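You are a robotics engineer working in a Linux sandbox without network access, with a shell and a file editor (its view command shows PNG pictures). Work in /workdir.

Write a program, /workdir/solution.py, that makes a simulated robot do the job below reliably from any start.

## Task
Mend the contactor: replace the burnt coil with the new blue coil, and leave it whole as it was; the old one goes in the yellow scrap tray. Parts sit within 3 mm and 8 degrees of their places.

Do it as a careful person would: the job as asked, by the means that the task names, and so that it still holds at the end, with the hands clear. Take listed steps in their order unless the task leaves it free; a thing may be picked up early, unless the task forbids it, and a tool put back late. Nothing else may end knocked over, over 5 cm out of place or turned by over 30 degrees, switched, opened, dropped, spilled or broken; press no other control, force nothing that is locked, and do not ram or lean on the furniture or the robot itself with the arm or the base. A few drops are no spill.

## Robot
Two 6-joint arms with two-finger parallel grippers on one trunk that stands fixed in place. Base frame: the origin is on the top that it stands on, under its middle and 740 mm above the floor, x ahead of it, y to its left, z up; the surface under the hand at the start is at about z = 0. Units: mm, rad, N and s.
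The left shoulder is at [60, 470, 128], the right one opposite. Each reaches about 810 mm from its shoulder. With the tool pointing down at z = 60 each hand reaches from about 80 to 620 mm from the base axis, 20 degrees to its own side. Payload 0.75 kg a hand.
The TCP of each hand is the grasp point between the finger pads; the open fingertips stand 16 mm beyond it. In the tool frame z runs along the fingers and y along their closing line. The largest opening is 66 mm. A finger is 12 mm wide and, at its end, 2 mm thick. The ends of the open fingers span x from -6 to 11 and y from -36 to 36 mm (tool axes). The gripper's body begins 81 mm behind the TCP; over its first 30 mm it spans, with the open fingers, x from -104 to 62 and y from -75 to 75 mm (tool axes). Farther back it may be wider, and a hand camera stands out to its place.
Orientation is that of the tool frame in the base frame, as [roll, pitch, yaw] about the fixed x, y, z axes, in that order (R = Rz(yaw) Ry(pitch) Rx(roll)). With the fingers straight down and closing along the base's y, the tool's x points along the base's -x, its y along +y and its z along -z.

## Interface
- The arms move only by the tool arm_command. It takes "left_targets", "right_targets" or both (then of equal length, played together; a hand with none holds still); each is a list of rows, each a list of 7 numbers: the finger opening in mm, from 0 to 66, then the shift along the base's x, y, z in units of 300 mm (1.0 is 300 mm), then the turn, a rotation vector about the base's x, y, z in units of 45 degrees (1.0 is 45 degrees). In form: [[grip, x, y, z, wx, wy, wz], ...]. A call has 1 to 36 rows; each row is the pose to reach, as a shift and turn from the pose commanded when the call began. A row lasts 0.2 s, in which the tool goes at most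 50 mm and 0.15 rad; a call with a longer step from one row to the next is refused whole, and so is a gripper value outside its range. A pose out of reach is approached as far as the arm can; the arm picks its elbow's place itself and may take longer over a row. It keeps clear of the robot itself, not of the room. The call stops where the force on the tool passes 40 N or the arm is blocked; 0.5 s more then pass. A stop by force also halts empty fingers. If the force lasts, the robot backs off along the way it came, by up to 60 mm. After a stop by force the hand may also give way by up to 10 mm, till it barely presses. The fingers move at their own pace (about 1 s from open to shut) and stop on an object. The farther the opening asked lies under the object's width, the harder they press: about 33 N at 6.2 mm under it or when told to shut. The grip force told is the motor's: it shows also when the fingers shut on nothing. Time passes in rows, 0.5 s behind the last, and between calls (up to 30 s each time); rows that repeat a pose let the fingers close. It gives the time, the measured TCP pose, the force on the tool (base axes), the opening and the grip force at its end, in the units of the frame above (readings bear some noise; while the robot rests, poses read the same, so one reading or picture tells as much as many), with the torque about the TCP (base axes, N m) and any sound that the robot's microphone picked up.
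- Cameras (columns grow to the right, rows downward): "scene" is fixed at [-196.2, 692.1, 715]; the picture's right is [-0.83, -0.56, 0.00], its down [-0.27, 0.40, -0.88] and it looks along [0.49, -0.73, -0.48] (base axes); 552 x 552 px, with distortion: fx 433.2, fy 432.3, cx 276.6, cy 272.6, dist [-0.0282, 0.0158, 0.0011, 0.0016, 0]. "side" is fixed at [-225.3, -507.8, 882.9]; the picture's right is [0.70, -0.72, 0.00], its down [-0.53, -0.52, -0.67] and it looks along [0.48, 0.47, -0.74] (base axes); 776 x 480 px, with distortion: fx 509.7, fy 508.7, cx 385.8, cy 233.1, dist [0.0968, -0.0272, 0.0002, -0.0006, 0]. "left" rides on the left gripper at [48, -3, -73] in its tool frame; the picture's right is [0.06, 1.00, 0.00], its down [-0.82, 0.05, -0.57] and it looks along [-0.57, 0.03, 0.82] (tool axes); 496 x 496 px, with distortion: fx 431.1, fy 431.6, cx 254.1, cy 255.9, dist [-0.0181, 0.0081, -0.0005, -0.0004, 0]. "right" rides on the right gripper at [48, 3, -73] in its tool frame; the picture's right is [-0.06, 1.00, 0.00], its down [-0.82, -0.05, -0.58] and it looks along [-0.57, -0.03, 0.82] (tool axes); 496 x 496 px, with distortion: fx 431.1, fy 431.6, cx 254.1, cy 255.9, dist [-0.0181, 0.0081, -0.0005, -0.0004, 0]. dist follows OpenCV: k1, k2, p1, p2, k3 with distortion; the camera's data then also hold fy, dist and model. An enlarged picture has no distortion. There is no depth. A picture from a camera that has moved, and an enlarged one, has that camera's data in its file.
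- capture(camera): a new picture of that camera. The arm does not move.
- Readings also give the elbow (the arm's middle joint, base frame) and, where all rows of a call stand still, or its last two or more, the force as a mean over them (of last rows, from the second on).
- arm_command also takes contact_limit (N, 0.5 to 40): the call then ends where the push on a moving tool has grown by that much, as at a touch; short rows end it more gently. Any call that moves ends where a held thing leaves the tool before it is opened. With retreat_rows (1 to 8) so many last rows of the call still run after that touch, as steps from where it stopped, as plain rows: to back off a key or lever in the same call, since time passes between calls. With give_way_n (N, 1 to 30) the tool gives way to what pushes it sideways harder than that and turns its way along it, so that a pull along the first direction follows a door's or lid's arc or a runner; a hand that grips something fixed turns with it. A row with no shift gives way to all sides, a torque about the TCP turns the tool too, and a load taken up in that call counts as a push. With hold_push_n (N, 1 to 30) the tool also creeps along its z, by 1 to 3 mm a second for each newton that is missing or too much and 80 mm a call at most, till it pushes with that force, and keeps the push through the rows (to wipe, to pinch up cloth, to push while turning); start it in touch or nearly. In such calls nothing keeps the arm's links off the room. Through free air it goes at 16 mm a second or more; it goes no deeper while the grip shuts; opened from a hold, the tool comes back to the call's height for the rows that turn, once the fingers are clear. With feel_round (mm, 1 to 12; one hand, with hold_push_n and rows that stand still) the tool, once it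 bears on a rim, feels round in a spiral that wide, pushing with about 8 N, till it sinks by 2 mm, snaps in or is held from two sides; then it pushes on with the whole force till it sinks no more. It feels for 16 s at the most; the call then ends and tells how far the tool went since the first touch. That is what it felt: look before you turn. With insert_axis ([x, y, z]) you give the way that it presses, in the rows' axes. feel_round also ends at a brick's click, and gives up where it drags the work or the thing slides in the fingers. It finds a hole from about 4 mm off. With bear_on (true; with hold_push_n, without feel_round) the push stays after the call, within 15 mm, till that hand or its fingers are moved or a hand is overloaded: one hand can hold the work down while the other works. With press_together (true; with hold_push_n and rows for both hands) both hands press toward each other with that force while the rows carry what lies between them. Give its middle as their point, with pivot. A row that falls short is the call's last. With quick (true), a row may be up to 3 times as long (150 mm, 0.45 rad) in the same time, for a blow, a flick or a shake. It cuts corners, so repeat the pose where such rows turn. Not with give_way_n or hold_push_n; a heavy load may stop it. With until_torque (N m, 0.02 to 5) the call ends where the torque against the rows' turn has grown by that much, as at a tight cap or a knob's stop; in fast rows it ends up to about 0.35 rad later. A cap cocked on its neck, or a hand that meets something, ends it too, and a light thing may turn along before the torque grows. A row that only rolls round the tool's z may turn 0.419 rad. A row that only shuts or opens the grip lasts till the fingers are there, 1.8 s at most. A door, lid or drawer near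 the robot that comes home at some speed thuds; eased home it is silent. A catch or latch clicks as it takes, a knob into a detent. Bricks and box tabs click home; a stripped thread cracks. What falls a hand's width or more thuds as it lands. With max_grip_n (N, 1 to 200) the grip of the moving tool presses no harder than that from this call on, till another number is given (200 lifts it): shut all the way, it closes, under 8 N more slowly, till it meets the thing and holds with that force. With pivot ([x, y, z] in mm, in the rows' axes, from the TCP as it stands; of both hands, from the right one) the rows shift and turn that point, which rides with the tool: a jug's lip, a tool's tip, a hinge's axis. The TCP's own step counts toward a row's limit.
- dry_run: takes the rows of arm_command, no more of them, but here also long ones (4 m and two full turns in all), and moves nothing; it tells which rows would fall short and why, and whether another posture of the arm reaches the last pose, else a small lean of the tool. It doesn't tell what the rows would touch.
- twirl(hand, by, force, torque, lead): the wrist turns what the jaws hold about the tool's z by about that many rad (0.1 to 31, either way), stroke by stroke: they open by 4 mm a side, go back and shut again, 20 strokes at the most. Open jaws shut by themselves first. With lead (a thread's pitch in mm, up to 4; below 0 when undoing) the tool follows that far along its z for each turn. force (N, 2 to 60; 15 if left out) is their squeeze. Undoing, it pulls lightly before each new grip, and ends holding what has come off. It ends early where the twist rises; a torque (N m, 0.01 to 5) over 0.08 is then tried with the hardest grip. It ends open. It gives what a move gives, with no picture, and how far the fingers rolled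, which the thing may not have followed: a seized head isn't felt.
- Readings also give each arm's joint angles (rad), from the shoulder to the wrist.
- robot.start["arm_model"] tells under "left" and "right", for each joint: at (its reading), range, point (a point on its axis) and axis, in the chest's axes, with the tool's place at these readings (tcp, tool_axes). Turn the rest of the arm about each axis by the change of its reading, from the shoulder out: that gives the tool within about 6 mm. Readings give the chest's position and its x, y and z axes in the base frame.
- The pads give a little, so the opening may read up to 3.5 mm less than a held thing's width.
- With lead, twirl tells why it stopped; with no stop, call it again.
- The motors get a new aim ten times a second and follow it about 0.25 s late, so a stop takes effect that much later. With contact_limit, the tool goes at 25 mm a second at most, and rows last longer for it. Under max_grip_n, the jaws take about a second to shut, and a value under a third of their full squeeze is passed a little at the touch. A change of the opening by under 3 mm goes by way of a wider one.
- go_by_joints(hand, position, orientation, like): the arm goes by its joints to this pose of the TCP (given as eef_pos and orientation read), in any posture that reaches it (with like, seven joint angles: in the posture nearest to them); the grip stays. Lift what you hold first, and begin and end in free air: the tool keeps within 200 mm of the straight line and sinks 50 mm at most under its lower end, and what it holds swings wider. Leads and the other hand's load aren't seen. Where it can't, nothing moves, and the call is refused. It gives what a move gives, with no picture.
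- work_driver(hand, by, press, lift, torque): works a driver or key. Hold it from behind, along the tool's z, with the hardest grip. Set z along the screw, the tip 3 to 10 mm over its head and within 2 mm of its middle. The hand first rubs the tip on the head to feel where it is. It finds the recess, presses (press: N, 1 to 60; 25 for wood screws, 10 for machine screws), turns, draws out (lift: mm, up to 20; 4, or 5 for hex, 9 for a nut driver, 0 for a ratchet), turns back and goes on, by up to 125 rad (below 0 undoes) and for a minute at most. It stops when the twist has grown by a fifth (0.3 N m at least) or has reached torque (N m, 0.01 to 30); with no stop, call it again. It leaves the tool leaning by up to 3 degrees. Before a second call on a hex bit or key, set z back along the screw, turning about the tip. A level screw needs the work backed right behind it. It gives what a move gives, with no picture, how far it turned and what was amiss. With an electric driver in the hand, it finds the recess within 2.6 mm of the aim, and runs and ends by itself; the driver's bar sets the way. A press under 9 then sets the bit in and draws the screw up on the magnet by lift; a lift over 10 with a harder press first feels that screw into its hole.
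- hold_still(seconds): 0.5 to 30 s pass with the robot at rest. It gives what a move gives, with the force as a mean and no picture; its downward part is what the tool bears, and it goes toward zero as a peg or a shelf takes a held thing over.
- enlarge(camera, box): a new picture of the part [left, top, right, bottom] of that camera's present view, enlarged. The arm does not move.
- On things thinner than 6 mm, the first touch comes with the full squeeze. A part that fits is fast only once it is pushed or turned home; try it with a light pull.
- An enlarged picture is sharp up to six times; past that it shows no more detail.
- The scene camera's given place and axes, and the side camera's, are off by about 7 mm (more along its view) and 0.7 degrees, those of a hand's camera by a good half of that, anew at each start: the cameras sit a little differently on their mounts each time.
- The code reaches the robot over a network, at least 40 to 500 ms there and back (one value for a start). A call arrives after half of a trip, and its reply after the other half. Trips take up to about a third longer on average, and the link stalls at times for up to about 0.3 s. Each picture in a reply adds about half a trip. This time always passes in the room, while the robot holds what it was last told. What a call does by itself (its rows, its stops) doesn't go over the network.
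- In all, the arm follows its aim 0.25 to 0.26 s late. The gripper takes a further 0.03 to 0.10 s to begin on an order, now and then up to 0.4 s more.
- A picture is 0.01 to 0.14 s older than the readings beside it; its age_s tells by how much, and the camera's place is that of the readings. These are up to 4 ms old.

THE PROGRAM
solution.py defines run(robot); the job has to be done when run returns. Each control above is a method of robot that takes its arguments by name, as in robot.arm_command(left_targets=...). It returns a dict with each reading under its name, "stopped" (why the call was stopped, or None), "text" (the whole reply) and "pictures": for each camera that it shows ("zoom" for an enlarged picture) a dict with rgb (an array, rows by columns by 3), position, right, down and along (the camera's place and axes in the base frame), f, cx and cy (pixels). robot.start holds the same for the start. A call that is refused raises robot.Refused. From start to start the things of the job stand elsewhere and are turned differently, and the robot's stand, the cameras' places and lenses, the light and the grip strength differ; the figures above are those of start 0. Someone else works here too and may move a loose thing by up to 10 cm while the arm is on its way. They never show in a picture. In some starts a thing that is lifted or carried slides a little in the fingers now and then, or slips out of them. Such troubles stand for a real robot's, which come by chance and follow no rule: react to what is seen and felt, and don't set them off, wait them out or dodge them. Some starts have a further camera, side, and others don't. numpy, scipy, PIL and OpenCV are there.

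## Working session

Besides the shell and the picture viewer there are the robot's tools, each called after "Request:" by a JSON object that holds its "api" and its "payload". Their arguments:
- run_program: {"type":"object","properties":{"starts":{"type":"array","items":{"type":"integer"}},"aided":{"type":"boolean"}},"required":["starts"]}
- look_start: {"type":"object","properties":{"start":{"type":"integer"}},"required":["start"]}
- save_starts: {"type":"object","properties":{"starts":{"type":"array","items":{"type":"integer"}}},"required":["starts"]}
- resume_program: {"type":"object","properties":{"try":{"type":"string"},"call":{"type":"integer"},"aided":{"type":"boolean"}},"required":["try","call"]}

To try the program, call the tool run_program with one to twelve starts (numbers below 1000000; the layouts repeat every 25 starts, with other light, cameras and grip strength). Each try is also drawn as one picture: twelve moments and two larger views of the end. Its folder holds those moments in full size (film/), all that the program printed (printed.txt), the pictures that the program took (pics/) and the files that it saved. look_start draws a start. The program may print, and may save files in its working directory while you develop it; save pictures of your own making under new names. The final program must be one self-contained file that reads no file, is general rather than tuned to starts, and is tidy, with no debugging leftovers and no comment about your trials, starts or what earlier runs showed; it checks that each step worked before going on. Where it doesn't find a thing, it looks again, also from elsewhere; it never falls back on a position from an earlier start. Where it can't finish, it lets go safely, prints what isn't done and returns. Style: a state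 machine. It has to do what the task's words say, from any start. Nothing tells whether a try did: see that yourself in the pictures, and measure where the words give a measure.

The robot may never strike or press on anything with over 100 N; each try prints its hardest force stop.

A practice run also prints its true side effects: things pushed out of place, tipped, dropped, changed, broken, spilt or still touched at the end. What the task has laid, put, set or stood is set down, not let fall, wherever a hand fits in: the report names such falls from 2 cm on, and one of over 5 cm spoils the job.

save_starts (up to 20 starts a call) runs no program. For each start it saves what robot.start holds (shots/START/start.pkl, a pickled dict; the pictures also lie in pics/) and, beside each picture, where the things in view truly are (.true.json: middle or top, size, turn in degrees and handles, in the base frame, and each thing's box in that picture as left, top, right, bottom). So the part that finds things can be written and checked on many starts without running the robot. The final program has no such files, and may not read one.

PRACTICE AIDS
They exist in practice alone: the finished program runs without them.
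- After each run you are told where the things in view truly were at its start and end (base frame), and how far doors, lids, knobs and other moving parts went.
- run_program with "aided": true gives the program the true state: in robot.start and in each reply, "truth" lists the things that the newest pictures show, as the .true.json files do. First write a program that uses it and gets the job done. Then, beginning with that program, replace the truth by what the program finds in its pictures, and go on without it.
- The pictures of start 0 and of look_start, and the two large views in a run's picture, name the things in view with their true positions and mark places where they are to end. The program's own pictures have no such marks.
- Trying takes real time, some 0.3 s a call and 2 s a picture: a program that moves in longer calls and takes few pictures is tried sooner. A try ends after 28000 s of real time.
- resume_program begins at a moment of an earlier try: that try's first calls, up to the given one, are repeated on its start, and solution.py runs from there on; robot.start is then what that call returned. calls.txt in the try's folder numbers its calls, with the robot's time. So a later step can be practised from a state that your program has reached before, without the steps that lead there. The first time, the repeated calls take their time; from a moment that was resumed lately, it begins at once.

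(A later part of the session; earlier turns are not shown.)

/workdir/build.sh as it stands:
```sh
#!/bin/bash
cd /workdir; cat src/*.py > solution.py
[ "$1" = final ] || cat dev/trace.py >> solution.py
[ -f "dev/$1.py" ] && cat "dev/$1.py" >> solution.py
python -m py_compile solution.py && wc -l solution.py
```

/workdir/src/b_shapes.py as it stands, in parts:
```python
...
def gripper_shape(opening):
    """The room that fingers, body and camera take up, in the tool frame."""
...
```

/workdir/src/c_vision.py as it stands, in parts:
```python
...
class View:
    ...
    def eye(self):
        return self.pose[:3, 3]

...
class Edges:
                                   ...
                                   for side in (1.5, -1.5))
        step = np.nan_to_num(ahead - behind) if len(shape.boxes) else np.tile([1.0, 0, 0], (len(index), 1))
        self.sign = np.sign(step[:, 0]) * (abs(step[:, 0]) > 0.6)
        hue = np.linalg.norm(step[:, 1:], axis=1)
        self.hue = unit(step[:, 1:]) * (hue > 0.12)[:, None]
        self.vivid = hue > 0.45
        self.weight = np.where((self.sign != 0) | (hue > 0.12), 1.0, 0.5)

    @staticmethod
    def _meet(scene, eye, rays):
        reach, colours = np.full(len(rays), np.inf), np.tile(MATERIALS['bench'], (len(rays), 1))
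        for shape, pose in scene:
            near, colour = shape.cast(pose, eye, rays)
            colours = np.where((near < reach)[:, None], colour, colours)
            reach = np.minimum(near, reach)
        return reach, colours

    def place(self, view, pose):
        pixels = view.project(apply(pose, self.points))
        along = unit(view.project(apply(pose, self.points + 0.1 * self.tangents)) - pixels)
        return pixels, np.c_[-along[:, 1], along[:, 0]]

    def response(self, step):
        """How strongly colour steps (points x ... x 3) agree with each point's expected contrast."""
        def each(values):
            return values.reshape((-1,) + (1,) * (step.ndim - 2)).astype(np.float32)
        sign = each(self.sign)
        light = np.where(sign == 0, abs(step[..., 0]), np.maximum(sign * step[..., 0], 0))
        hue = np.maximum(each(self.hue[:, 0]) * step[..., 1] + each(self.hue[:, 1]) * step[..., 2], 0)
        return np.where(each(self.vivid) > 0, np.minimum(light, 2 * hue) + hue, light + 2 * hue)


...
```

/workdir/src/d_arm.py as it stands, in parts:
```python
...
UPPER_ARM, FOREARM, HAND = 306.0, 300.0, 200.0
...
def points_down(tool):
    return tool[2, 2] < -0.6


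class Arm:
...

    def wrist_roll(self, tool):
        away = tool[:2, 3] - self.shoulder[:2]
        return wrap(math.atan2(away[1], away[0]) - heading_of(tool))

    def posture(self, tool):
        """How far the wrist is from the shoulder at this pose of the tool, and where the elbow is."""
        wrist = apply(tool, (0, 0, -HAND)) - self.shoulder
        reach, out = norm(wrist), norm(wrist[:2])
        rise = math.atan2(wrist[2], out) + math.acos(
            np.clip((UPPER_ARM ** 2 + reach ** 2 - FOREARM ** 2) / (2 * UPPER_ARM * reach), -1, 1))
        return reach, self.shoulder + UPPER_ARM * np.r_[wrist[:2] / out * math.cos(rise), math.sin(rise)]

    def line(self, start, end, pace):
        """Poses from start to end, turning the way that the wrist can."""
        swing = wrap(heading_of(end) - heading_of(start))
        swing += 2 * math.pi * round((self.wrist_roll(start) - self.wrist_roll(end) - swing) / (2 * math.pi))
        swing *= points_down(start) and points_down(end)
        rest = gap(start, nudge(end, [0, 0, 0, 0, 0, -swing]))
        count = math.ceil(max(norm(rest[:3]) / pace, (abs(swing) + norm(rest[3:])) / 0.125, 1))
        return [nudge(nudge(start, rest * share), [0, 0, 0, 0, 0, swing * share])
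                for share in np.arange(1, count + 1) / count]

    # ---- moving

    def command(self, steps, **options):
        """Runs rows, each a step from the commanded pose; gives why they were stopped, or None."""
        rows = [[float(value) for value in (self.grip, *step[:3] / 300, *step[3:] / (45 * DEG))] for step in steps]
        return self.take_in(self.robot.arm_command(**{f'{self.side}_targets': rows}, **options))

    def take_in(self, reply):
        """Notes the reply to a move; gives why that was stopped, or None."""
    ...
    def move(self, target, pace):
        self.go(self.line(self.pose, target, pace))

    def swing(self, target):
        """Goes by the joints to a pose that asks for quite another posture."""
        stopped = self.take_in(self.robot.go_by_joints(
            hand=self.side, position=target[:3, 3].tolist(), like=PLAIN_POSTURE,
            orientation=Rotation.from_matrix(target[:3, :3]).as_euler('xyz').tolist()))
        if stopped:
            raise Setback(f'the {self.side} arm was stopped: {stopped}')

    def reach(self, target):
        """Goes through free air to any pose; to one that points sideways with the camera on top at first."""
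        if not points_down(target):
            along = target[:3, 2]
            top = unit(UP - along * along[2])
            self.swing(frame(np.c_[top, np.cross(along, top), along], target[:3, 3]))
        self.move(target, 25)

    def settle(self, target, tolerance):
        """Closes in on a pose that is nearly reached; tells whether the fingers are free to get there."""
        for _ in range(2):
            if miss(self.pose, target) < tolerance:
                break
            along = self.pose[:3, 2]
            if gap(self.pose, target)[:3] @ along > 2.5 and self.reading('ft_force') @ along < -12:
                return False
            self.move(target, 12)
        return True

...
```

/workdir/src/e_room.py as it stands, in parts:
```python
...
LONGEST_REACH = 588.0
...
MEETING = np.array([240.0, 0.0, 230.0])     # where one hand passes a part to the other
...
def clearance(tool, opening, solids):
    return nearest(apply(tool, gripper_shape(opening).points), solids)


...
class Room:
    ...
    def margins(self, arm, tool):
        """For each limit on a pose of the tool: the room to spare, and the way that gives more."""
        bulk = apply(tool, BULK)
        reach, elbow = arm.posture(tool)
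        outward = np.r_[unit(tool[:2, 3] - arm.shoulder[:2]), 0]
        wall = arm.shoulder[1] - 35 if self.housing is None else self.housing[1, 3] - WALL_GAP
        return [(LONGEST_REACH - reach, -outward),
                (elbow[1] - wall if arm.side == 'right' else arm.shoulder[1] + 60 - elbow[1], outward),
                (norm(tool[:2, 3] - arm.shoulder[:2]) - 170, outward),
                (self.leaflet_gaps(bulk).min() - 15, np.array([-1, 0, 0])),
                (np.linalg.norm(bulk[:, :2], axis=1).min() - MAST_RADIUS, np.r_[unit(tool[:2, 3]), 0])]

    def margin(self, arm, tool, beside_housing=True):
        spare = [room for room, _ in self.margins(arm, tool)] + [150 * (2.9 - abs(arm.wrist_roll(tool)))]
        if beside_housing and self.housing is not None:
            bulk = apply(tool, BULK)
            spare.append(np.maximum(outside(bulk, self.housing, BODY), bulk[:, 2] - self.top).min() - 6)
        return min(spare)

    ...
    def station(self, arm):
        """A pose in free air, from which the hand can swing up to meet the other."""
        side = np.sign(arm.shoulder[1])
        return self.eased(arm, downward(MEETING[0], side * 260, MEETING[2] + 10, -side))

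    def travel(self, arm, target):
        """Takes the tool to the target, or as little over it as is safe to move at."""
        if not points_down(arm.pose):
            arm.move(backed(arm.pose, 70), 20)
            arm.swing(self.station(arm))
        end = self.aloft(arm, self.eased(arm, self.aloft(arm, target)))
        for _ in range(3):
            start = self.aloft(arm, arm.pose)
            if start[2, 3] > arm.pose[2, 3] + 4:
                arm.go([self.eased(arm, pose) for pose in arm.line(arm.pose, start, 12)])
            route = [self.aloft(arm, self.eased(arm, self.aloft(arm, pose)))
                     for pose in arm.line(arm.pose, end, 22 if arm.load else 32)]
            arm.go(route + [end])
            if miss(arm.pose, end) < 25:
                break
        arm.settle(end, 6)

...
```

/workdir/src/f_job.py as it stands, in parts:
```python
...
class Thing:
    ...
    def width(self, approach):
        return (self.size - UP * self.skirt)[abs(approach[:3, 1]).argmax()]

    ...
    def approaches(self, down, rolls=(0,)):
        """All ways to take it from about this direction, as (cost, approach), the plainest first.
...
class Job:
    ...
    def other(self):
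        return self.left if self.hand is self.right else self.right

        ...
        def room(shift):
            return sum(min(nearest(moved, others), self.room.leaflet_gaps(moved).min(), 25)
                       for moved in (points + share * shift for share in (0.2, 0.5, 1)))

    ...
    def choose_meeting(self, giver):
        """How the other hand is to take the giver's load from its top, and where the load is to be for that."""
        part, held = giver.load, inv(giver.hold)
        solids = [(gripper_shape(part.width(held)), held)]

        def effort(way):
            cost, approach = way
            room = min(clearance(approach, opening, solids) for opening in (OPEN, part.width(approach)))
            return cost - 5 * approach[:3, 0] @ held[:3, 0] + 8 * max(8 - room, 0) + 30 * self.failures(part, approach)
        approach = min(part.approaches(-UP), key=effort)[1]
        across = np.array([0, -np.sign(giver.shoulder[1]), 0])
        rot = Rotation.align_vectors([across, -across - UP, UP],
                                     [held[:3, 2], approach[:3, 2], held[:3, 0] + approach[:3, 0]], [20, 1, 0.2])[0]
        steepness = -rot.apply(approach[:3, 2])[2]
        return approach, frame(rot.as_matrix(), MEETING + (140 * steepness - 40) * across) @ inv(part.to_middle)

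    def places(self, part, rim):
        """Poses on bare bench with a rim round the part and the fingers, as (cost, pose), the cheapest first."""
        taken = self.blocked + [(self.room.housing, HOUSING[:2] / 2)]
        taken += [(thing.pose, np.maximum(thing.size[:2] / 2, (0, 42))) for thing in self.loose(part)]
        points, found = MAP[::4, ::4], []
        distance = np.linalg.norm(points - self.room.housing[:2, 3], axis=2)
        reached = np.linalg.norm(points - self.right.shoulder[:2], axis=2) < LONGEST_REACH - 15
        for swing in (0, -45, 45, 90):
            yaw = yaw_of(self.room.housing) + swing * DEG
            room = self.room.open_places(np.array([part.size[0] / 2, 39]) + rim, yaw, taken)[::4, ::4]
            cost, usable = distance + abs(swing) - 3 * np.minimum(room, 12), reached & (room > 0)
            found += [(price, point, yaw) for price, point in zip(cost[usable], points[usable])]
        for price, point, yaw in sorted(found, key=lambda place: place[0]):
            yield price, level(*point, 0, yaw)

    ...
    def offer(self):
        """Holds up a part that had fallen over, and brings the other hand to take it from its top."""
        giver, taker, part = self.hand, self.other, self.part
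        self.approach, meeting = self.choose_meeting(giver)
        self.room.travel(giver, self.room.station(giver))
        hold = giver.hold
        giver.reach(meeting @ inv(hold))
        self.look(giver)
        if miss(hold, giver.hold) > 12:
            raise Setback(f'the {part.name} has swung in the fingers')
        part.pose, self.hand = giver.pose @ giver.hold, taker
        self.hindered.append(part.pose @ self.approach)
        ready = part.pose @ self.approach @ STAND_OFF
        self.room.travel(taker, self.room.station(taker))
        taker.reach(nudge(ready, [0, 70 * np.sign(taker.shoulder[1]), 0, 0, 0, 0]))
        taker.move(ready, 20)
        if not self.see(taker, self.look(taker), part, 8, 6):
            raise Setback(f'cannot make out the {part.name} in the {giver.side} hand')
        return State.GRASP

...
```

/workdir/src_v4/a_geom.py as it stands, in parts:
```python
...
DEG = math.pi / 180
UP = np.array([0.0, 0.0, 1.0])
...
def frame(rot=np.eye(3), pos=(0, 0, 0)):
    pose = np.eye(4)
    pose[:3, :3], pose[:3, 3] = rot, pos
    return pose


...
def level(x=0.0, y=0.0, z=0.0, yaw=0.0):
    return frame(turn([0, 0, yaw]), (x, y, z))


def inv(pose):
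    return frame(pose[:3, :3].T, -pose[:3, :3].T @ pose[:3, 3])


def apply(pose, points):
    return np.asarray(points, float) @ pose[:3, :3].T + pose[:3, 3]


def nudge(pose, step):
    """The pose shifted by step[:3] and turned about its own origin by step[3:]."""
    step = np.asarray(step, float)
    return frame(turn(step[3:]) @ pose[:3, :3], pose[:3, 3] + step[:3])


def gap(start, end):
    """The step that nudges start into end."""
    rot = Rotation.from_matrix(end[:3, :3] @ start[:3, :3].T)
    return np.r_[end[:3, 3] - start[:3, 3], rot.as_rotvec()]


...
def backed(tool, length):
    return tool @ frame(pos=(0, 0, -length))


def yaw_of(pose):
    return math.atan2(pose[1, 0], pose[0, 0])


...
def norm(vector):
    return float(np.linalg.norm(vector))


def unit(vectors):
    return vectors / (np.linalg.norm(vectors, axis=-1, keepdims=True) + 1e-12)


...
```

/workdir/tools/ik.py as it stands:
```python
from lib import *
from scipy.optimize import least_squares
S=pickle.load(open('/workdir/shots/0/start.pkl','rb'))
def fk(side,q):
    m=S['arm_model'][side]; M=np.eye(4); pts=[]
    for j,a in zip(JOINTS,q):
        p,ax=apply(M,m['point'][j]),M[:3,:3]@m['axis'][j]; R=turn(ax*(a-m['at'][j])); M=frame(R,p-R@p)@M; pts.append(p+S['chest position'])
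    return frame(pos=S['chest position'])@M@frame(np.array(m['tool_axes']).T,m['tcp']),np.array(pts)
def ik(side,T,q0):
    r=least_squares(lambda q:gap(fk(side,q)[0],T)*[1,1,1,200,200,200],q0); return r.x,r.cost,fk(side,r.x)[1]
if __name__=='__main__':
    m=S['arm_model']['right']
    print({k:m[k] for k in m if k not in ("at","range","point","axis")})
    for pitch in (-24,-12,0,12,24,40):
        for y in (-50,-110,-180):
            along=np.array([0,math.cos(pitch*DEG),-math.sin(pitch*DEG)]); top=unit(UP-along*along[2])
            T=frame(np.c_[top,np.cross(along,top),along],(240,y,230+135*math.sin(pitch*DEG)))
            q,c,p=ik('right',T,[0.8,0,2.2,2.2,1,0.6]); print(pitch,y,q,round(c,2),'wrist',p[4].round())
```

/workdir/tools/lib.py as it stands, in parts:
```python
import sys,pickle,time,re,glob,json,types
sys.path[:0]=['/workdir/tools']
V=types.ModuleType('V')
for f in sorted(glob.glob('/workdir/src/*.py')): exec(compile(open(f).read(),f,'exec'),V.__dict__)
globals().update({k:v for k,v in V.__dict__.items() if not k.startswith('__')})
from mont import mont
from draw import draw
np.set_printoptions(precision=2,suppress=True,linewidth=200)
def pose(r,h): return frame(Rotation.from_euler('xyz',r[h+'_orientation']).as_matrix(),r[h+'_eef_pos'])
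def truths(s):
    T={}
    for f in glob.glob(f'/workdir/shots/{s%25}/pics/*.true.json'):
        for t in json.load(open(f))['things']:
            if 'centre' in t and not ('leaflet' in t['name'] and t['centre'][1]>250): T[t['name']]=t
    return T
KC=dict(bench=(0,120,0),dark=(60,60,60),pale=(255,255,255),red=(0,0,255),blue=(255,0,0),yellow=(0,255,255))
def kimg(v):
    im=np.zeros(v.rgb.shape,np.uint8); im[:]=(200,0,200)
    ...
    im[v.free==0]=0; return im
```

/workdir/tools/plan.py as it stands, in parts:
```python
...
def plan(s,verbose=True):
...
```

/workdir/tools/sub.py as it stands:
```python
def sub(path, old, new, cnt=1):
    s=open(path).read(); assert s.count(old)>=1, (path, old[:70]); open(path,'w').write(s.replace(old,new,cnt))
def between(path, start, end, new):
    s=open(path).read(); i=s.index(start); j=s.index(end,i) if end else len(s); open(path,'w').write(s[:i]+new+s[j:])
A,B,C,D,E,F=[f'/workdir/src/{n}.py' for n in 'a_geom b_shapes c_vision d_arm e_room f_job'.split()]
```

```bash
cd /workdir; grep -n -B24 -A6 "passed its limit" runs/036_start137/trace.txt | grep -v "  v[0-9]* cover 0.[0-7]" | cut -c1-170 | head -34; sed -n 219,261p runs/036_start139/trace.txt | cut -c1-150
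```

```text
591- 556.8  l #281 cmd n2 g66 (89.9 -65.7 84.9 y98.4 t12.2) o66.2 F [-0.3  7.3  0.4]   
592- 558.5  l #282 cmd n5 g66 (89.2 -62.4 53.7 y98.3 t12.6) o66.2 F [  0.  -10.3  -0.3] cont=20  
593- 559.5  l #283 cmd n1 g66 (90.1 -62.3 62.4 y97.9 t11.5) o66.2 F [ 0.9 -9.5  0.5]   
594- 559.5    v95 cover 0.95/298 (88.3 -50.5 21.7 y-82.3 t177.2) d 5.2 0.1 m0
595- 561.7  l #285 cmd n2 g66 (90.9 -63.2 70.3 y98.5 t11.3) o66.2 F [-0.6  7.5 -1.1] cont=20  
596- 562.8  l #286 cmd n1 g66 (89.9 -61.5 60.6 y98.3 t11.8) o66.2 F [-0.3  0.2  0.8]   
597- 562.8    v96 cover 0.94/297 (89.6 -48.9 27.0 y-82.1 t177.0) d 0.9 0.2 m0
598- 566.0  l #288 cmd n8 g66 (88.3 -53.0 17.6 y97.7 t12.7) o66.2 F [ -0.5 -10.2  -1.2] cont=20  
599- 567.0  l #289 cmd n1 g66 (89.5 -54.0 23.8 y98.5 t12.2) o66.2 F [-0.4 -6.5 -1.1]   
600- 567.0    v97 cover 0.84/300 (87.4 -50.3 26.0 y-82.5 t176.7) d 2.5 0.6 m1
601- 569.1  l #291 cmd n1 g66 (89.6 -56.8 31.7 y98.0 t11.6) o66.2 F [0.5 6.6 0. ] cont=20  
602- 570.0  l #292 cmd n1 g66 (88.4 -57.1 25.7 y98.1 t12.2) o66.2 F [-1.1  7.1  0.1]   
603- 571.0  l #293 cmd n1 g66 (90.3 -55.4 22.2 y97.7 t12.5) o66.2 F [ 0.4 -6.3  0.1]   
604- 571.0    v98 cover 0.84/299 (88.3 -50.4 27.2 y-82.5 t176.9) d 1.1 0.2 m0
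605- 572.9  l #295 cmd n1 g66 (89.5 -55.0 23.1 y98.2 t12.7) o66.2 F [ 0.2  2.  -1. ] cont=20  
606- 573.9  l #296 cmd n1 g66 (88.0 -56.6 24.2 y97.8 t12.3) o66.2 F [ 0.3 -2.7 -0.5]   
607- 573.9    v99 cover 0.87/299 (88.3 -49.8 26.2 y-82.4 t176.7) d 0.8 0.2 m0
608- 576.2  l #298 cmd n2 g0 (88.2 -57.0 24.7 y97.8 t12.0) o53.2 F [ 0.5 -7.9  0.1]   
609- 576.2 == LIFT arc cover
610- 578.0  l #299 cmd n5 g0 (87.7 -56.1 39.6 y97.9 t12.8) o53.5 F [-0.6  0.2 -8.2]   
611- 578.0       TRUE grey arc cover [81.0, -58.0, 27.0] -82.0 172
612- 578.0    v100 cover 0.83/277 (86.4 -47.7 40.8 y-82.7 t173.9) d 1.6 8.6 m9
613- 578.0 == OFFER arc cover
614- 581.3  l #301 cmd n3 g0 (86.7 -52.1 66.2 y97.7 t14.4) o53.3 F [ -0.7   1.  -10.3]   
615: 582.7  l #302 cmd n19 g0 (111.2 -23.3 36.2 y100.4 t18.5) o53.1 F [-0.6  6.2 -0.9]  stopped in row 4 (left hand): the force on the tool passed its limit at 40 N (the 
616: 582.7 !! Setback('the left arm was stopped: stopped in row 4 (left hand): the force on the tool passed its limit at 40 N (the readings are from after the stop); the 
617- 582.7 == RECOVER arc cover
618- 583.9  r #303 cmd n2 g66 (311.3 -399.4 229.9 y180.0 t0.2) o65.9 F [2.1 1.5 2.3]   stops so far: 1, the hardest at 40 N
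619- 583.9 == OFFER arc cover
620- 586.6  l #304 cmd n4 g0 (109.7 -24.1 62.8 y100.4 t19.6) o53.1 F [ 0.2  0.5 -1.6]   stops so far: 1, the hardest at 40 N
621- 591.1  l #305 cmd n18 g0 (238.6 255.1 246.8 y122.8 t0.7) o53.1 F [ 2.6 -1.9  0.3]   stops so far: 1, the hardest at 40 N
622- 592.1  l #306 cmd n1 g0 (238.6 261.1 241.5 y122.3 t0.3) o53.1 F [ 1.2 -3.1  0.8]   stops so far: 1, the hardest at 40 N
 265.8  l #102 cmd n4 g0 (248.3 166.7 201.6 y173.5 t92.6) o53.0 F [ 3.4 -2.4 -3. ]   
 269.0  l #103 swing (235.4 250.2 228.8 y129.1 t2.4) [ 0.9 -0.3  0.   1.8  0.   1.6 -0.1] 
 270.4  l #104 cmd n3 g0 (242.5 256.9 242.6 y122.3 t1.3) o53.0 F [ 0.8  0.2 -2.5]   
 274.5  l #105 swing (250.3 -6.1 238.2 y-2.0 t89.4) [1.  0.1 0.  2.1 2.3 0.8 0.6] 
 279.3  l #106 cmd n20 g0 (243.0 -6.8 230.8 y3.5 t87.2) o53.0 F [ 0.1  0.7 -2.5]   
 280.3  l #107 cmd n7 g0 (244.4 -7.2 235.4 y2.6 t88.5) o53.0 F [ 0.9 -2.  -1.8]   
 280.3       TRUE grey arc cover [254.0, -23.0, 222.0] 140.0 69
 280.3    v28 cover 0.90/100 (257.8 -15.4 218.0 y141.2 t70.3) d 1.6 1.3 m1
 283.7  r #109 cmd n9 g66 (241.8 -261.9 231.3 y-123.2 t0.9) o66.0 F [-1.2 -1.8 -2.4]   
 284.7  r #110 cmd n1 g66 (242.6 -257.0 239.1 y-122.4 t0.2) o66.0 F [-1.8 -1.4 -2. ]   
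 287.5  r #111 swing (247.8 -178.2 208.3 y75.4 t68.1) [ 0.7 -0.5  0.   2.5  1.6  0.6  1.2] 
 291.5  r #112 cmd n20 g66 (252.8 -182.4 213.2 y-21.9 t69.1) o66.0 F [0.4 0.9 0.8]   
 292.5  r #113 cmd n6 g66 (252.2 -176.1 211.9 y-23.4 t69.5) o66.0 F [-0.5 -1.3 -1.1]   
 292.5       TRUE grey arc cover [253.0, -22.0, 222.0] 140.0 69
 292.5    v29 housing 0.93/88 (247.1 -72.7 0.1 y-90.3 t0.2) d 1.5 0.3 m0
 292.5    v29 cover 0.89/154 (255.8 -14.9 217.4 y140.7 t70.1) d 2.1 0.5 m0
 292.5 == GRASP arc cover
 294.5  r #115 cmd n5 g66 (252.2 -174.3 215.0 y-23.7 t70.4) o66.0 F [ 0.  -0.5  1. ]   
 296.4  r #116 cmd n20 g66 (250.2 -154.6 207.8 y-26.4 t69.8) o66.0 F [-1.6 -2.  -1.4] cont=20  
 298.6  r #117 cmd n4 g66 (248.1 -126.6 212.6 y-29.7 t70.7) o66.0 F [-1.3 -3.9  0. ] cont=20  
 300.0  r #118 cmd n6 g66 (247.5 -106.2 216.7 y-32.5 t70.9) o66.0 F [-1.  -3.2 -0.6]   
 301.4  r #119 cmd n4 g66 (245.2 -83.5 220.4 y-35.6 t71.0) o66.0 F [-1.4 -3.2 -1.1]   
 301.4    v30 cover 0.83/177 (255.8 -14.7 217.6 y139.9 t69.8) d 0.3 0.5 m0
 303.8  r #121 cmd n5 g66 (245.1 -75.6 222.4 y-37.2 t70.9) o66.0 F [-0.8 -3.7 -0.7] cont=20  
 304.8  r #122 cmd n2 g66 (244.1 -72.1 224.0 y-37.8 t71.1) o66.0 F [-0.9 -3.7 -0.6]   
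 305.9  r #123 cmd n1 g66 (244.5 -70.1 224.3 y-38.4 t70.8) o66.0 F [-0.6 -2.8 -0.3]   
 305.9    v31 cover 0.82/103 (255.7 -15.4 217.0 y140.5 t69.8) d 0.8 0.7 m0
 307.9  r #125 cmd n2 g66 (243.5 -67.7 224.4 y-38.9 t70.9) o66.0 F [-1.  -3.2 -0.5] cont=20  
 308.9  r #126 cmd n1 g66 (243.0 -67.3 224.4 y-39.1 t70.9) o66.0 F [-0.5 -2.6 -0.7]   
 310.0  r #127 cmd n1 g66 (243.4 -66.3 224.3 y-39.1 t70.9) o66.0 F [-0.1 -2.2 -1.3]   
 310.0       TRUE grey arc cover [253.0, -22.0, 223.0] 140.0 69
 310.0    v32 cover 0.82/102 (255.9 -15.4 217.0 y140.8 t69.7) d 0.2 0.3 m0
 312.0  r #129 cmd n2 g66 (243.2 -65.8 224.8 y-39.3 t70.9) o66.0 F [-0.8 -3.1 -0.7] cont=20  
 313.1  r #130 cmd n1 g66 (242.3 -65.2 225.5 y-39.4 t70.8) o66.0 F [-1.1 -2.5 -0.7]   
 314.2  r #131 cmd n1 g66 (242.3 -64.9 225.8 y-39.4 t70.8) o66.0 F [-0.7 -2.9 -0.5]   
 314.2    v33 cover 0.85/100 (255.7 -15.0 217.2 y141.7 t70.1) d 0.4 0.7 m0
 316.7  r #133 cmd n6 g66 (251.1 -52.9 217.2 y-39.6 t70.7) o66.0 F [-2.8 -7.4  2.1] cont=20  
 317.9  r #134 cmd n2 g66 (258.1 -48.1 215.7 y-40.7 t70.5) o66.0 F [ -2.7 -11.4   1.2]   
 318.9  r #135 cmd n1 g66 (259.2 -46.7 214.8 y-40.5 t70.3) o66.0 F [ -1.5 -12.5   0.5]   
 318.9       TRUE grey arc cover [266.0, -15.0, 221.0] 147.0 72
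 318.9    v34 cover 0.42/109 (263.8 -13.5 216.2 y141.6 t69.4) d 8.2 2.6 m15
 318.9 !! Setback('the arc cover is no longer under the hand') 
 318.9 == RECOVER arc cover
```

```bash
cd /workdir; cp -r src src_v5; python - <<'E'
import sys; sys.path.insert(0,'tools')
from sub import *
between(D,"    def wrist_roll(self, tool):","    # ---- moving",'''    def posture(self, tool):
        """Where the elbow and the wrist are at this pose of the tool."""
        wrist = apply(tool, (0, 0, -HAND)) - self.shoulder
        reach, out = norm(wrist), norm(wrist[:2])
        rise = math.atan2(wrist[2], out) + math.acos(
            np.clip((UPPER_ARM ** 2 + reach ** 2 - FOREARM ** 2) / (2 * UPPER_ARM * reach), -1, 1))
        return self.shoulder + [UPPER_ARM * np.r_[wrist[:2] / out * math.cos(rise), math.sin(rise)], wrist]

    def wrist(self, tool):
        """How far the wrist bends and the hand rolls at this pose of the tool."""
        elbow, wrist = self.posture(tool)
        x, y, z = unit(wrist - elbow) @ tool[:3, :3]
        return math.acos(np.clip(z, -1, 1)), math.atan2(y, -x)

    def wrist_roll(self, tool):
        return self.wrist(tool)[1]

    def line(self, start, end, pace):
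        """Poses from start to end, rolling the way that the wrist can."""
        roll = yaw_of(inv(start) @ end)
        roll += 2 * math.pi * round((self.wrist_roll(end) - self.wrist_roll(start) - roll) / (2 * math.pi))
        rest = gap(start, end @ level(yaw=-roll))
        count = math.ceil(max(norm(rest[:3]) / pace, (abs(roll) + norm(rest[3:])) / 0.125, 1))
        return [nudge(start, rest * share) @ level(yaw=roll * share) for share in np.arange(1, count + 1) / count]

''')
between(D,"    def reach(self, target):","    def settle(","")
sub(E,'''        reach, elbow = arm.posture(tool)
''','''        elbow, wrist = arm.posture(tool)
''')
sub(E,"(LONGEST_REACH - reach, -outward)","(LONGEST_REACH - norm(wrist - arm.shoulder), -outward)")
sub(E,'''        spare = [room for room, _ in self.margins(arm, tool)] + [150 * (2.9 - abs(arm.wrist_roll(tool)))]
''','''        bend, roll = arm.wrist(tool)
        spare = [room for room, _ in self.margins(arm, tool)] + [150 * min(bend - 0.2, 2.2 - bend, 2.9 - abs(roll))]
''')
sub(E,'''    def travel(self, arm, target):
        """Takes the tool to the target, or as little over it as is safe to move at."""
        if not points_down(arm.pose):
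            arm.move(backed(arm.pose, 70), 20)
''','''    @staticmethod
    def wing(arm):
        """The pose that it swings up to: level, pointing across, the camera on top."""
        across = np.array([0, -np.sign(arm.shoulder[1]), 0])
        return frame(np.c_[UP, np.cross(across, UP), across], MEETING - 180 * across)

    def meet(self, arm, target):
        """Takes the tool to any pose near the meeting place."""
        if points_down(arm.pose) or points_down(target):
            self.travel(arm, self.station(arm))
            if not points_down(target):
                arm.swing(self.wing(arm))
        arm.move(target, 25)

    def travel(self, arm, target):
        """Takes the tool to the target, or as little over it as is safe to move at."""
        if not points_down(arm.pose):
            arm.move(backed(arm.pose, 50), 20)
            arm.move(self.wing(arm), 25)
''')
between(F,"        approach = min(part.approaches(-UP), key=effort)[1]","    def places(",'''
        def strain(arm, tool):
            return 5 * abs(arm.wrist_roll(tool)) + 3 * max(30 - self.room.margin(arm, tool), 0)
        wing, plans = self.room.wing(giver), []
        ways = sorted(((effort(*way), way[1]) for way in part.approaches(-UP)), key=lambda way: way[0])
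        for (cost, approach), roll in itertools.product(ways[:40], range(0, 360, 15)):
            rot = (wing @ level(yaw=roll * DEG) @ giver.hold)[:3, :3]
            across, along = wing[:3, 2], rot @ approach[:3, 2]
            meeting = frame(rot, MEETING - (140 * along[2] + 40) * across) @ inv(part.to_middle)
            cost += 80 * along @ (across + UP) + strain(giver, meeting @ held) + strain(self.other, meeting @ approach)
            plans.append((cost, approach, meeting))
        return min(plans, key=lambda plan: plan[0])[1:]

''')
sub(F,'''        def effort(way):
            cost, approach = way
''','''        def effort(cost, approach):
''')
sub(F,'''        self.room.travel(giver, self.room.station(giver))
        hold = giver.hold
        giver.reach(meeting @ inv(hold))
''','''        hold = giver.hold
        self.room.meet(giver, meeting @ inv(hold))
''')
sub(F,'''        self.room.travel(taker, self.room.station(taker))
        taker.reach(nudge(ready, [0, 70 * np.sign(taker.shoulder[1]), 0, 0, 0, 0]))
''','''        self.room.meet(taker, nudge(ready, [0, 70 * np.sign(taker.shoulder[1]), 0, 0, 0, 0]))
''')
E
./build.sh drop; cat > tools/t29.py <<'E'
from ik import *
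class Rb: start=S; Refused=KeyError
J=Job(Rb); J.room.housing=level(250,-70,0,-90*DEG); rng=np.random.default_rng(0)
# wrist() against the joint model
for side,arm in (('right',J.right),('left',J.left)):
    for k in range(4):
        q=np.array([rng.uniform(0,1),rng.uniform(-.4,.4),rng.uniform(1.2,2.4),rng.uniform(-2,2.4),rng.uniform(.4,2),rng.uniform(-3,3)])
        print(side,q[4:],np.array(arm.wrist(fk(side,q)[0])))
for part,down in ((J.cover,UP),(J.armature,UP),(J.new,UP),(J.new,np.array([1.,0,0])),(J.armature,np.array([0,1.,0])),(J.cover,np.array([0,1.,0]))):
    ways=part.approaches(down)
    for i in sorted(rng.choice(min(len(ways),120),4,replace=False)):
        for giver in (J.left,J.right)[i%2:][:1]:
            J.hand=giver; giver.load,giver.hold=part,inv(ways[i][1]); part.pose=np.eye(4); t0=time.process_time()
            a,m=J.choose_meeting(giver); g,t=m@inv(giver.hold),m@a
            print(part.name[:6],giver.side[0],'held',ways[i][1][:3,2].round(1),ways[i][1][:3,3].round(),'take',a[:3,2].round(1),a[:3,3].round(),'dir',t[:3,2].round(1),'y',t[1,3].round(),'wr',np.array(giver.wrist(g)).round(1),np.array(J.other.wrist(t)).round(1),'m',round(J.room.margin(giver,g)),round(J.room.margin(J.other,t)),'clr',round(clearance(a,66,[(gripper_shape(part.width(ways[i][1])),ways[i][1])])),f'{time.process_time()-t0:.0f}s')
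            giver.load=None
E
cd tools; OMP_NUM_THREADS=1 python t29.py
```

```text
2064 solution.py
right [1.7  2.48] [1.7  2.48]
right [ 1.71 -2.98] [ 1.71 -2.98]
right [1.78 0.25] [1.78 0.25]
right [1.47 0.88] [1.47 0.88]
left [1.5 0.9] [ 1.5 -0.9]
left [ 1.24 -1.14] [1.24 1.14]
left [ 1.31 -1.07] [1.31 1.07]
left [0.76 0.74] [ 0.76 -0.74]
arc co r held [0. 0. 1.] [-9.  0.  2.] take [ 0.2  0.  -1. ] [24.  0. 23.] dir [ 0.1 -1.  -0.1] y -8.0 wr [ 0.9 -0.2] [0.6 0.2] m 37 60 clr 16 3s
arc co r held [-0.2  0.   1. ] [6. 0. 2.] take [ 0.  0. -1.] [-21.   0.  22.] dir [-0.1 -1.  -0.2] y -1.0 wr [ 0.9 -2. ] [0.8 1.7] m 59 73 clr 8 3s
arc co l held [0.2 0.  1. ] [24.  0.  1.] take [ 0.  0. -1.] [-9.  0. 22.] dir [ 0.1  1.  -0.2] y 7.0 wr [ 1. -0.] [0.5 0.2] m 85 45 clr 16 3s
arc co l held [-0.2  0.   1. ] [-38.   0.   1.] take [ 0.  0. -1.] [-3.  0. 22.] dir [ 0.1  1.  -0.2] y 4.0 wr [ 1. -0.] [0.5 0.2] m 73 35 clr 18 2s
armatu r held [-0.2  0.   1. ] [6. 0. 2.] take [ 0.  0. -1.] [-21.   0.  22.] dir [-0.1 -1.  -0.2] y -1.0 wr [ 0.9 -2. ] [0.8 1.7] m 59 73 clr 10 2s
armatu l held [0.4 0.  0.9] [-4.  0.  1.] take [ 0.  0. -1.] [27.  0. 22.] dir [ 0.1  0.9 -0.4] y -35.0 wr [ 0.9 -0.3] [0.4 1. ] m 86 34 clr 11 3s
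armatu r held [0.4 0.  0.9] [15.  0.  3.] take [ 0.  0. -1.] [-15.   0.  22.] dir [-0.1 -0.9 -0.4] y 18.0 wr [ 0.9 -2.3] [0.7 1.4] m 37 77 clr 8 2s
armatu l held [0.2 0.  1. ] [-44.   0.   2.] take [ 0.2  0.  -1. ] [-6.  0. 22.] dir [-0.1  0.9 -0.4] y -23.0 wr [0.8 2.1] [ 0.7 -1.4] m 90 76 clr 15 3s
new co r held [0. 0. 1.] [ 0.  3. -2.] take [-0.4  0.  -0.9] [ 9.  0. 27.] dir [-0.1 -0.9 -0.4] y 29.0 wr [ 0.9 -0.7] [0.7 1.4] m 41 78 clr 22 2s
new co l held [-0.2  0.   1. ] [ 0.  0. -8.] take [ 0.  0. -1.] [ 0. -3. 28.] dir [ 0.   1.  -0.2] y -4.0 wr [ 0.9 -0.6] [ 0.6 -0.6] m 109 66 clr 22 2s
new co l held [-0.4  0.   0.9] [-8.  0. -4.] take [ 0.  0. -1.] [ 0. -3. 28.] dir [ 0.   0.9 -0.4] y -31.0 wr [ 0.9 -0.6] [ 0.6 -0.1] m 84 55 clr 15 2s
new co r held [ 0.  -0.2  1. ] [ 0.  6. -6.] take [-0.2  0.  -1. ] [ 0.  0. 30.] dir [ 0.  -1.  -0.3] y 17.0 wr [ 0.9 -1.7] [ 0.6 -0.3] m 49 58 clr 20 2s
new co r held [1. 0. 0.] [-19.   0.  10.] take [-0.4  0.  -0.9] [16.  0. 30.] dir [ 0.6 -0.4 -0.6] y 66.0 wr [ 0.8 -0.2] [ 0.9 -0.1] m 29 83 clr 11 2s
new co r held [1.  0.2 0. ] [-15.  -6.  13.] take [-0.4  0.  -0.9] [ 4.  0. 30.] dir [-0.1 -0.4 -0.9] y 92.0 wr [ 0.8 -1. ] [1.3 0.8] m 47 109 clr 18 2s
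new co l held [ 0.9 -0.4  0. ] [-18.   9.  13.] take [-0.4  0.  -0.9] [ 4.  0. 30.] dir [ 0.1  0.4 -0.9] y -93.0 wr [0.8 1.2] [ 1.2 -1. ] m 42 119 clr 17 2s
new co l held [0.9 0.4 0. ] [-22.  -9.  13.] take [-0.4  0.  -0.9] [ 4.  0. 30.] dir [ 0.2  0.4 -0.9] y -91.0 wr [ 0.8 -2.2] [ 1.1 -0. ] m 47 119 clr 19 1s
armatu l held [0. 1. 0.] [ -3. -14.  12.] take [-0.2  0.  -1. ] [38.  0. 23.] dir [-0.1  0.  -1. ] y -100.0 wr [0.7 0.7] [1.7 1.2] m 41 73 clr 9 2s
armatu r held [-0.4  0.9  0. ] [  9. -13.  12.] take [ 0.2  0.  -1. ] [-24.   0.  23.] dir [-0.1 -0.1 -1. ] y 109.0 wr [ 0.7 -0.7] [ 1.6 -0.7] m 41 88 clr 13 2s
armatu l held [0. 1. 0.] [-15. -18.  12.] take [-0.2  0.  -1. ] [24.  0. 23.] dir [-0.1  0.  -1. ] y -100.0 wr [0.8 0.7] [1.7 1.1] m 38 71 clr 8 3s
armatu l held [0.2 1.  0. ] [ 38. -11.  12.] take [ 0.2  0.  -1. ] [-12.   0.  27.] dir [ 0.1 -0.  -1. ] y -97.0 wr [ 0.7 -1.8] [ 1.7 -2.2] m 32 60 clr 6 3s
arc co r held [0.2 1.  0. ] [-12. -11.  16.] take [-0.2  0.  -1. ] [30.  0. 22.] dir [-0.2 -0.  -1. ] y 103.0 wr [ 0.7 -1. ] [ 1.8 -1.2] m 51 54 clr 15 2s
arc co l held [0. 1. 0.] [ 15. -18.  16.] take [ 0.2  0.  -1. ] [-24.   0.  23.] dir [ 0.1  0.  -1. ] y -100.0 wr [ 0.7 -1.9] [ 1.7 -2.1] m 42 64 clr 8 3s
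arc co l held [-0.2  1.   0. ] [-24. -15.  16.] take [ 0.  0. -1.] [35.  0. 22.] dir [-0.  0. -1.] y -93.0 wr [0.7 0.9] [1.7 1.4] m 51 77 clr 6 2s
arc co r held [-0.4  0.9  0. ] [ -3. -13.  16.] take [ 0.4  0.  -0.9] [-28.   0.  23.] dir [-0.1 -0.2 -1. ] y 108.0 wr [ 0.7 -0.4] [ 1.6 -0.7] m 49 91 clr 8 2s
```

```bash
cd /workdir; sed -i 's/cost += 80 \* along/cost += 30 * along/' src/f_job.py; ./build.sh drop; python tools/rec.py 036_start129 036_start130 036_start132 | grep -v "SPOT.* no " | cut -c1-150 | head -75
```

```text
2064 solution.py
## 036_start129 988.6 cpu 364 pictures 142
  56.2 DROP arc cover (368.9 -69.6 38.8 y-89.7 t1.0)
  65.5       TRUE grey arc cover [363.0, -73.0, 12.0] -91.0 0
  65.5   SPOT v13 arc cover (370.6 -69.1 12.9 y-90.0 t0.4) 19s
  65.5   GRIP right across [ 0. -1.  0.] along [-0.  0. -1.] at [-3.  0. 22.] gape [66.   6.3] spare 46
  87.0   SPOT v14 arc cover (370.5 -69.4 12.9 y-90.2 t0.6) 19s
 120.4       TRUE grey arc cover [360.0, -74.0, 29.0] -91.0 1
 154.9 DROP armature (147.3 -68.8 95.1 y-89.6 t0.7)
 161.6       TRUE red armature [54.0, -34.0, 12.0] -139.0 180
 161.6   SPOT v25 armature (63.3 -33.6 14.8 y-135.3 t174.9) 13s
 161.6   GRIP right across [0. 1. 0.] along [0.3 0.  0.9] at [-20.4   0.    1.3] gape [66.   9.6] spare 1
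 181.4   SPOT v26 armature (61.9 -34.0 14.8 y-138.7 t174.9) 13s
 212.1 !! Setback('the fingers do not get to the armature') 
 219.0   SPOT v32 new coil (129.5 40.8 13.0 y109.7 t0.0) 1s
 223.1   SPOT v33 armature (61.1 -37.3 15.0 y-137.5 t174.5) 11s
 223.1   GRIP right across [0. 1. 0.] along [0.3 0.  0.9] at [-32.4   0.    0.4] gape [66.   8.9] spare 4
 241.7   SPOT v34 armature (62.8 -32.1 14.9 y-138.2 t174.7) 10s
 275.4 !! Setback('the fingers did not get the armature') 
 282.1   SPOT v41 new coil (129.8 41.9 13.0 y110.0 t0.0) 1s
 286.7   SPOT v42 armature (61.3 -36.9 15.0 y-138.2 t174.5) 11s
 286.7   GRIP left across [ 0. -1.  0.] along [0.1 0.  1. ] at [-37.3   0.   -2.3] gape [66.   8.9] spare 1
 286.7   GRIP drag right (68.9 -44.3 54.6 y129.0 t30.4) [-34.5 -28.9   0. ] margin 9
 331.0   SPOT v43 armature (31.1 -62.7 14.3 y-144.5 t175.6) 14s
 331.0   GRIP right across [ 0. -1.  0.] along [-0.5  0.   0.9] at [33.7  0.   5.1] gape [66.   8.4] spare 2
 358.2   SPOT v44 armature (33.6 -64.8 14.5 y-143.3 t175.4) 10s
 397.0 !! Setback('the fingers did not get the armature') 
 409.2   SPOT v52 armature (37.2 -59.4 13.1 y-143.8 t177.8) 11s
 409.2   GRIP right across [0. 1. 0.] along [0.4 0.  0.9] at [-47.    0.    1.9] gape [66.   7.7] spare 1
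 433.5   SPOT v53 armature (33.8 -60.0 13.2 y-144.5 t177.0) 9s
 449.9 !! Setback('the fingers do not get to the armature') 
 456.9   SPOT v55 new coil (129.3 43.6 13.0 y109.3 t0.0) 1s
 461.9   SPOT v56 armature (31.3 -62.5 14.4 y-144.4 t175.6) 10s
 461.9   GRIP right across [0. 1. 0.] along [-0.5  0.   0.9] at [28.5  0.   2.6] gape [66.   8.1] spare 0
 461.9   GRIP drag right (38.0 -70.8 53.3 y123.3 t30.2) [ 22.5 -39.    0. ] margin 10
 505.2       TRUE red armature [51.0, -98.0, 12.0] -150.0 180
 505.2   SPOT v57 armature (57.3 -98.2 12.3 y-149.5 t179.1) 11s
 505.2   GRIP right across [0. 1. 0.] along [-0.  0.  1.] at [-3.  0.  2.] gape [66.   7.8] spare 1
 518.7   SPOT v58 armature (56.8 -98.2 13.2 y-149.6 t177.8) 12s
 545.3 == OFFER armature
 590.3 == RELEASE armature
 654.6 DROP retainer (197.8 -74.7 105.7 y-89.4 t0.2)
 660.9       TRUE white coil retainer [249.0, -70.0, 51.0] -90.0 0
 660.9   SPOT v75 retainer (256.2 -67.4 50.6 y-89.2 t1.1) 12s
 660.9   GRIP right across [ 0. -1.  0.] along [ 0.  0. -1.] at [-3.2  0.  18.7] gape [66. 10.] spare 107
 675.5   SPOT v76 retainer (256.6 -67.7 51.5 y-89.2 t0.7) 13s
 700.3       TRUE white coil retainer [249.0, -71.0, 63.0] -90.0 1
 737.9 DROP burnt coil (257.4 -66.4 59.1 y-89.0 t0.4)
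 746.9   SPOT v87 burnt coil (257.4 -66.4 31.9 y-89.9 t1.7) 12s
 762.2   GRIP right across [ 0. -1.  0.] along [ 0.  0. -1.] at [-3.5  0.  28.4] gape [66.  10.4] spare 110
 766.3   SPOT v89 burnt coil (257.4 -66.6 31.9 y-89.7 t1.4) 17s
 797.4       TRUE burnt coil [251.0, -72.0, 72.0] -90.0 1
 803.9       TRUE burnt coil [320.0, -303.0, 56.0] -113.0 1
## 036_start130 651.6 cpu 206 pictures 123
 152.8 DROP nasty retainer (138.3 -128.0 106.3 y-92.3 t35.6)
 164.3       TRUE white coil retainer [48.0, -63.0, 5.0] 30.0 0
 177.7   SPOT v33 retainer (59.9 -66.7 6.8 y-149.3 t3.8) 12s
 177.7   GRIP right across [ 0. -1.  0.] along [ 0.4  0.  -0.9] at [-20.7   0.   18.4] gape [66.   4.7] spare 3
 193.6   SPOT v34 retainer (58.2 -64.3 8.7 y-150.6 t7.2) 10s
 233.9 !! Setback('the fingers did not get the retainer') 
 241.3   SPOT v43 arc cover (161.5 -69.4 12.0 y-89.9 t0.0) 1s
 241.3   SPOT v43 new coil (176.2 50.9 13.0 y86.8 t0.0) 1s
 245.6   SPOT v44 retainer (58.2 -65.0 6.6 y-150.9 t5.5) 11s
 245.6   GRIP right across [1. 0. 0.] along [ 0.   0.5 -0.9] at [  0.  -10.4  16.7] gape [66.   5.7] spare 8
 261.9   SPOT v45 retainer (59.4 -64.1 7.5 y-150.6 t4.6) 11s
 296.8 !! Setback('the fingers did not get the retainer') 
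 310.8   SPOT v55 retainer (58.3 -64.6 6.5 y-151.0 t4.9) 10s
 310.8   GRIP right across [-1.  0.  0.] along [ 0.  -0.3 -0.9] at [ 0.   8.1 18.3] gape [66.   5.5] spare 14
 310.8   GRIP drag right (63.2 -74.0 36.8 y119.8 t30.0) [ -7.8 -44.3   0. ] margin 24
 347.3       TRUE white coil retainer [44.0, -104.0, 5.0] 30.0 0
 347.3   SPOT v56 retainer (50.5 -105.1 11.9 y-150.1 t4.9) 12s
 347.3   GRIP right across [ 0. -1.  0.] along [-0.1  0.  -1. ] at [-2.2  0.  18.9] gape [66.   9.9] spare 8
 362.1   SPOT v57 retainer (53.9 -105.6 6.2 y-149.8 t1.1) 11s
 421.5 DROP nasty burnt coil (212.9 -136.1 135.2 y-83.1 t43.6)
 433.3       TRUE burnt coil [177.0, -159.0, 13.0] 95.0 180
 433.3   SPOT v68 burnt coil (187.8 -162.0 13.4 y-85.2 t0.9) 18s
```

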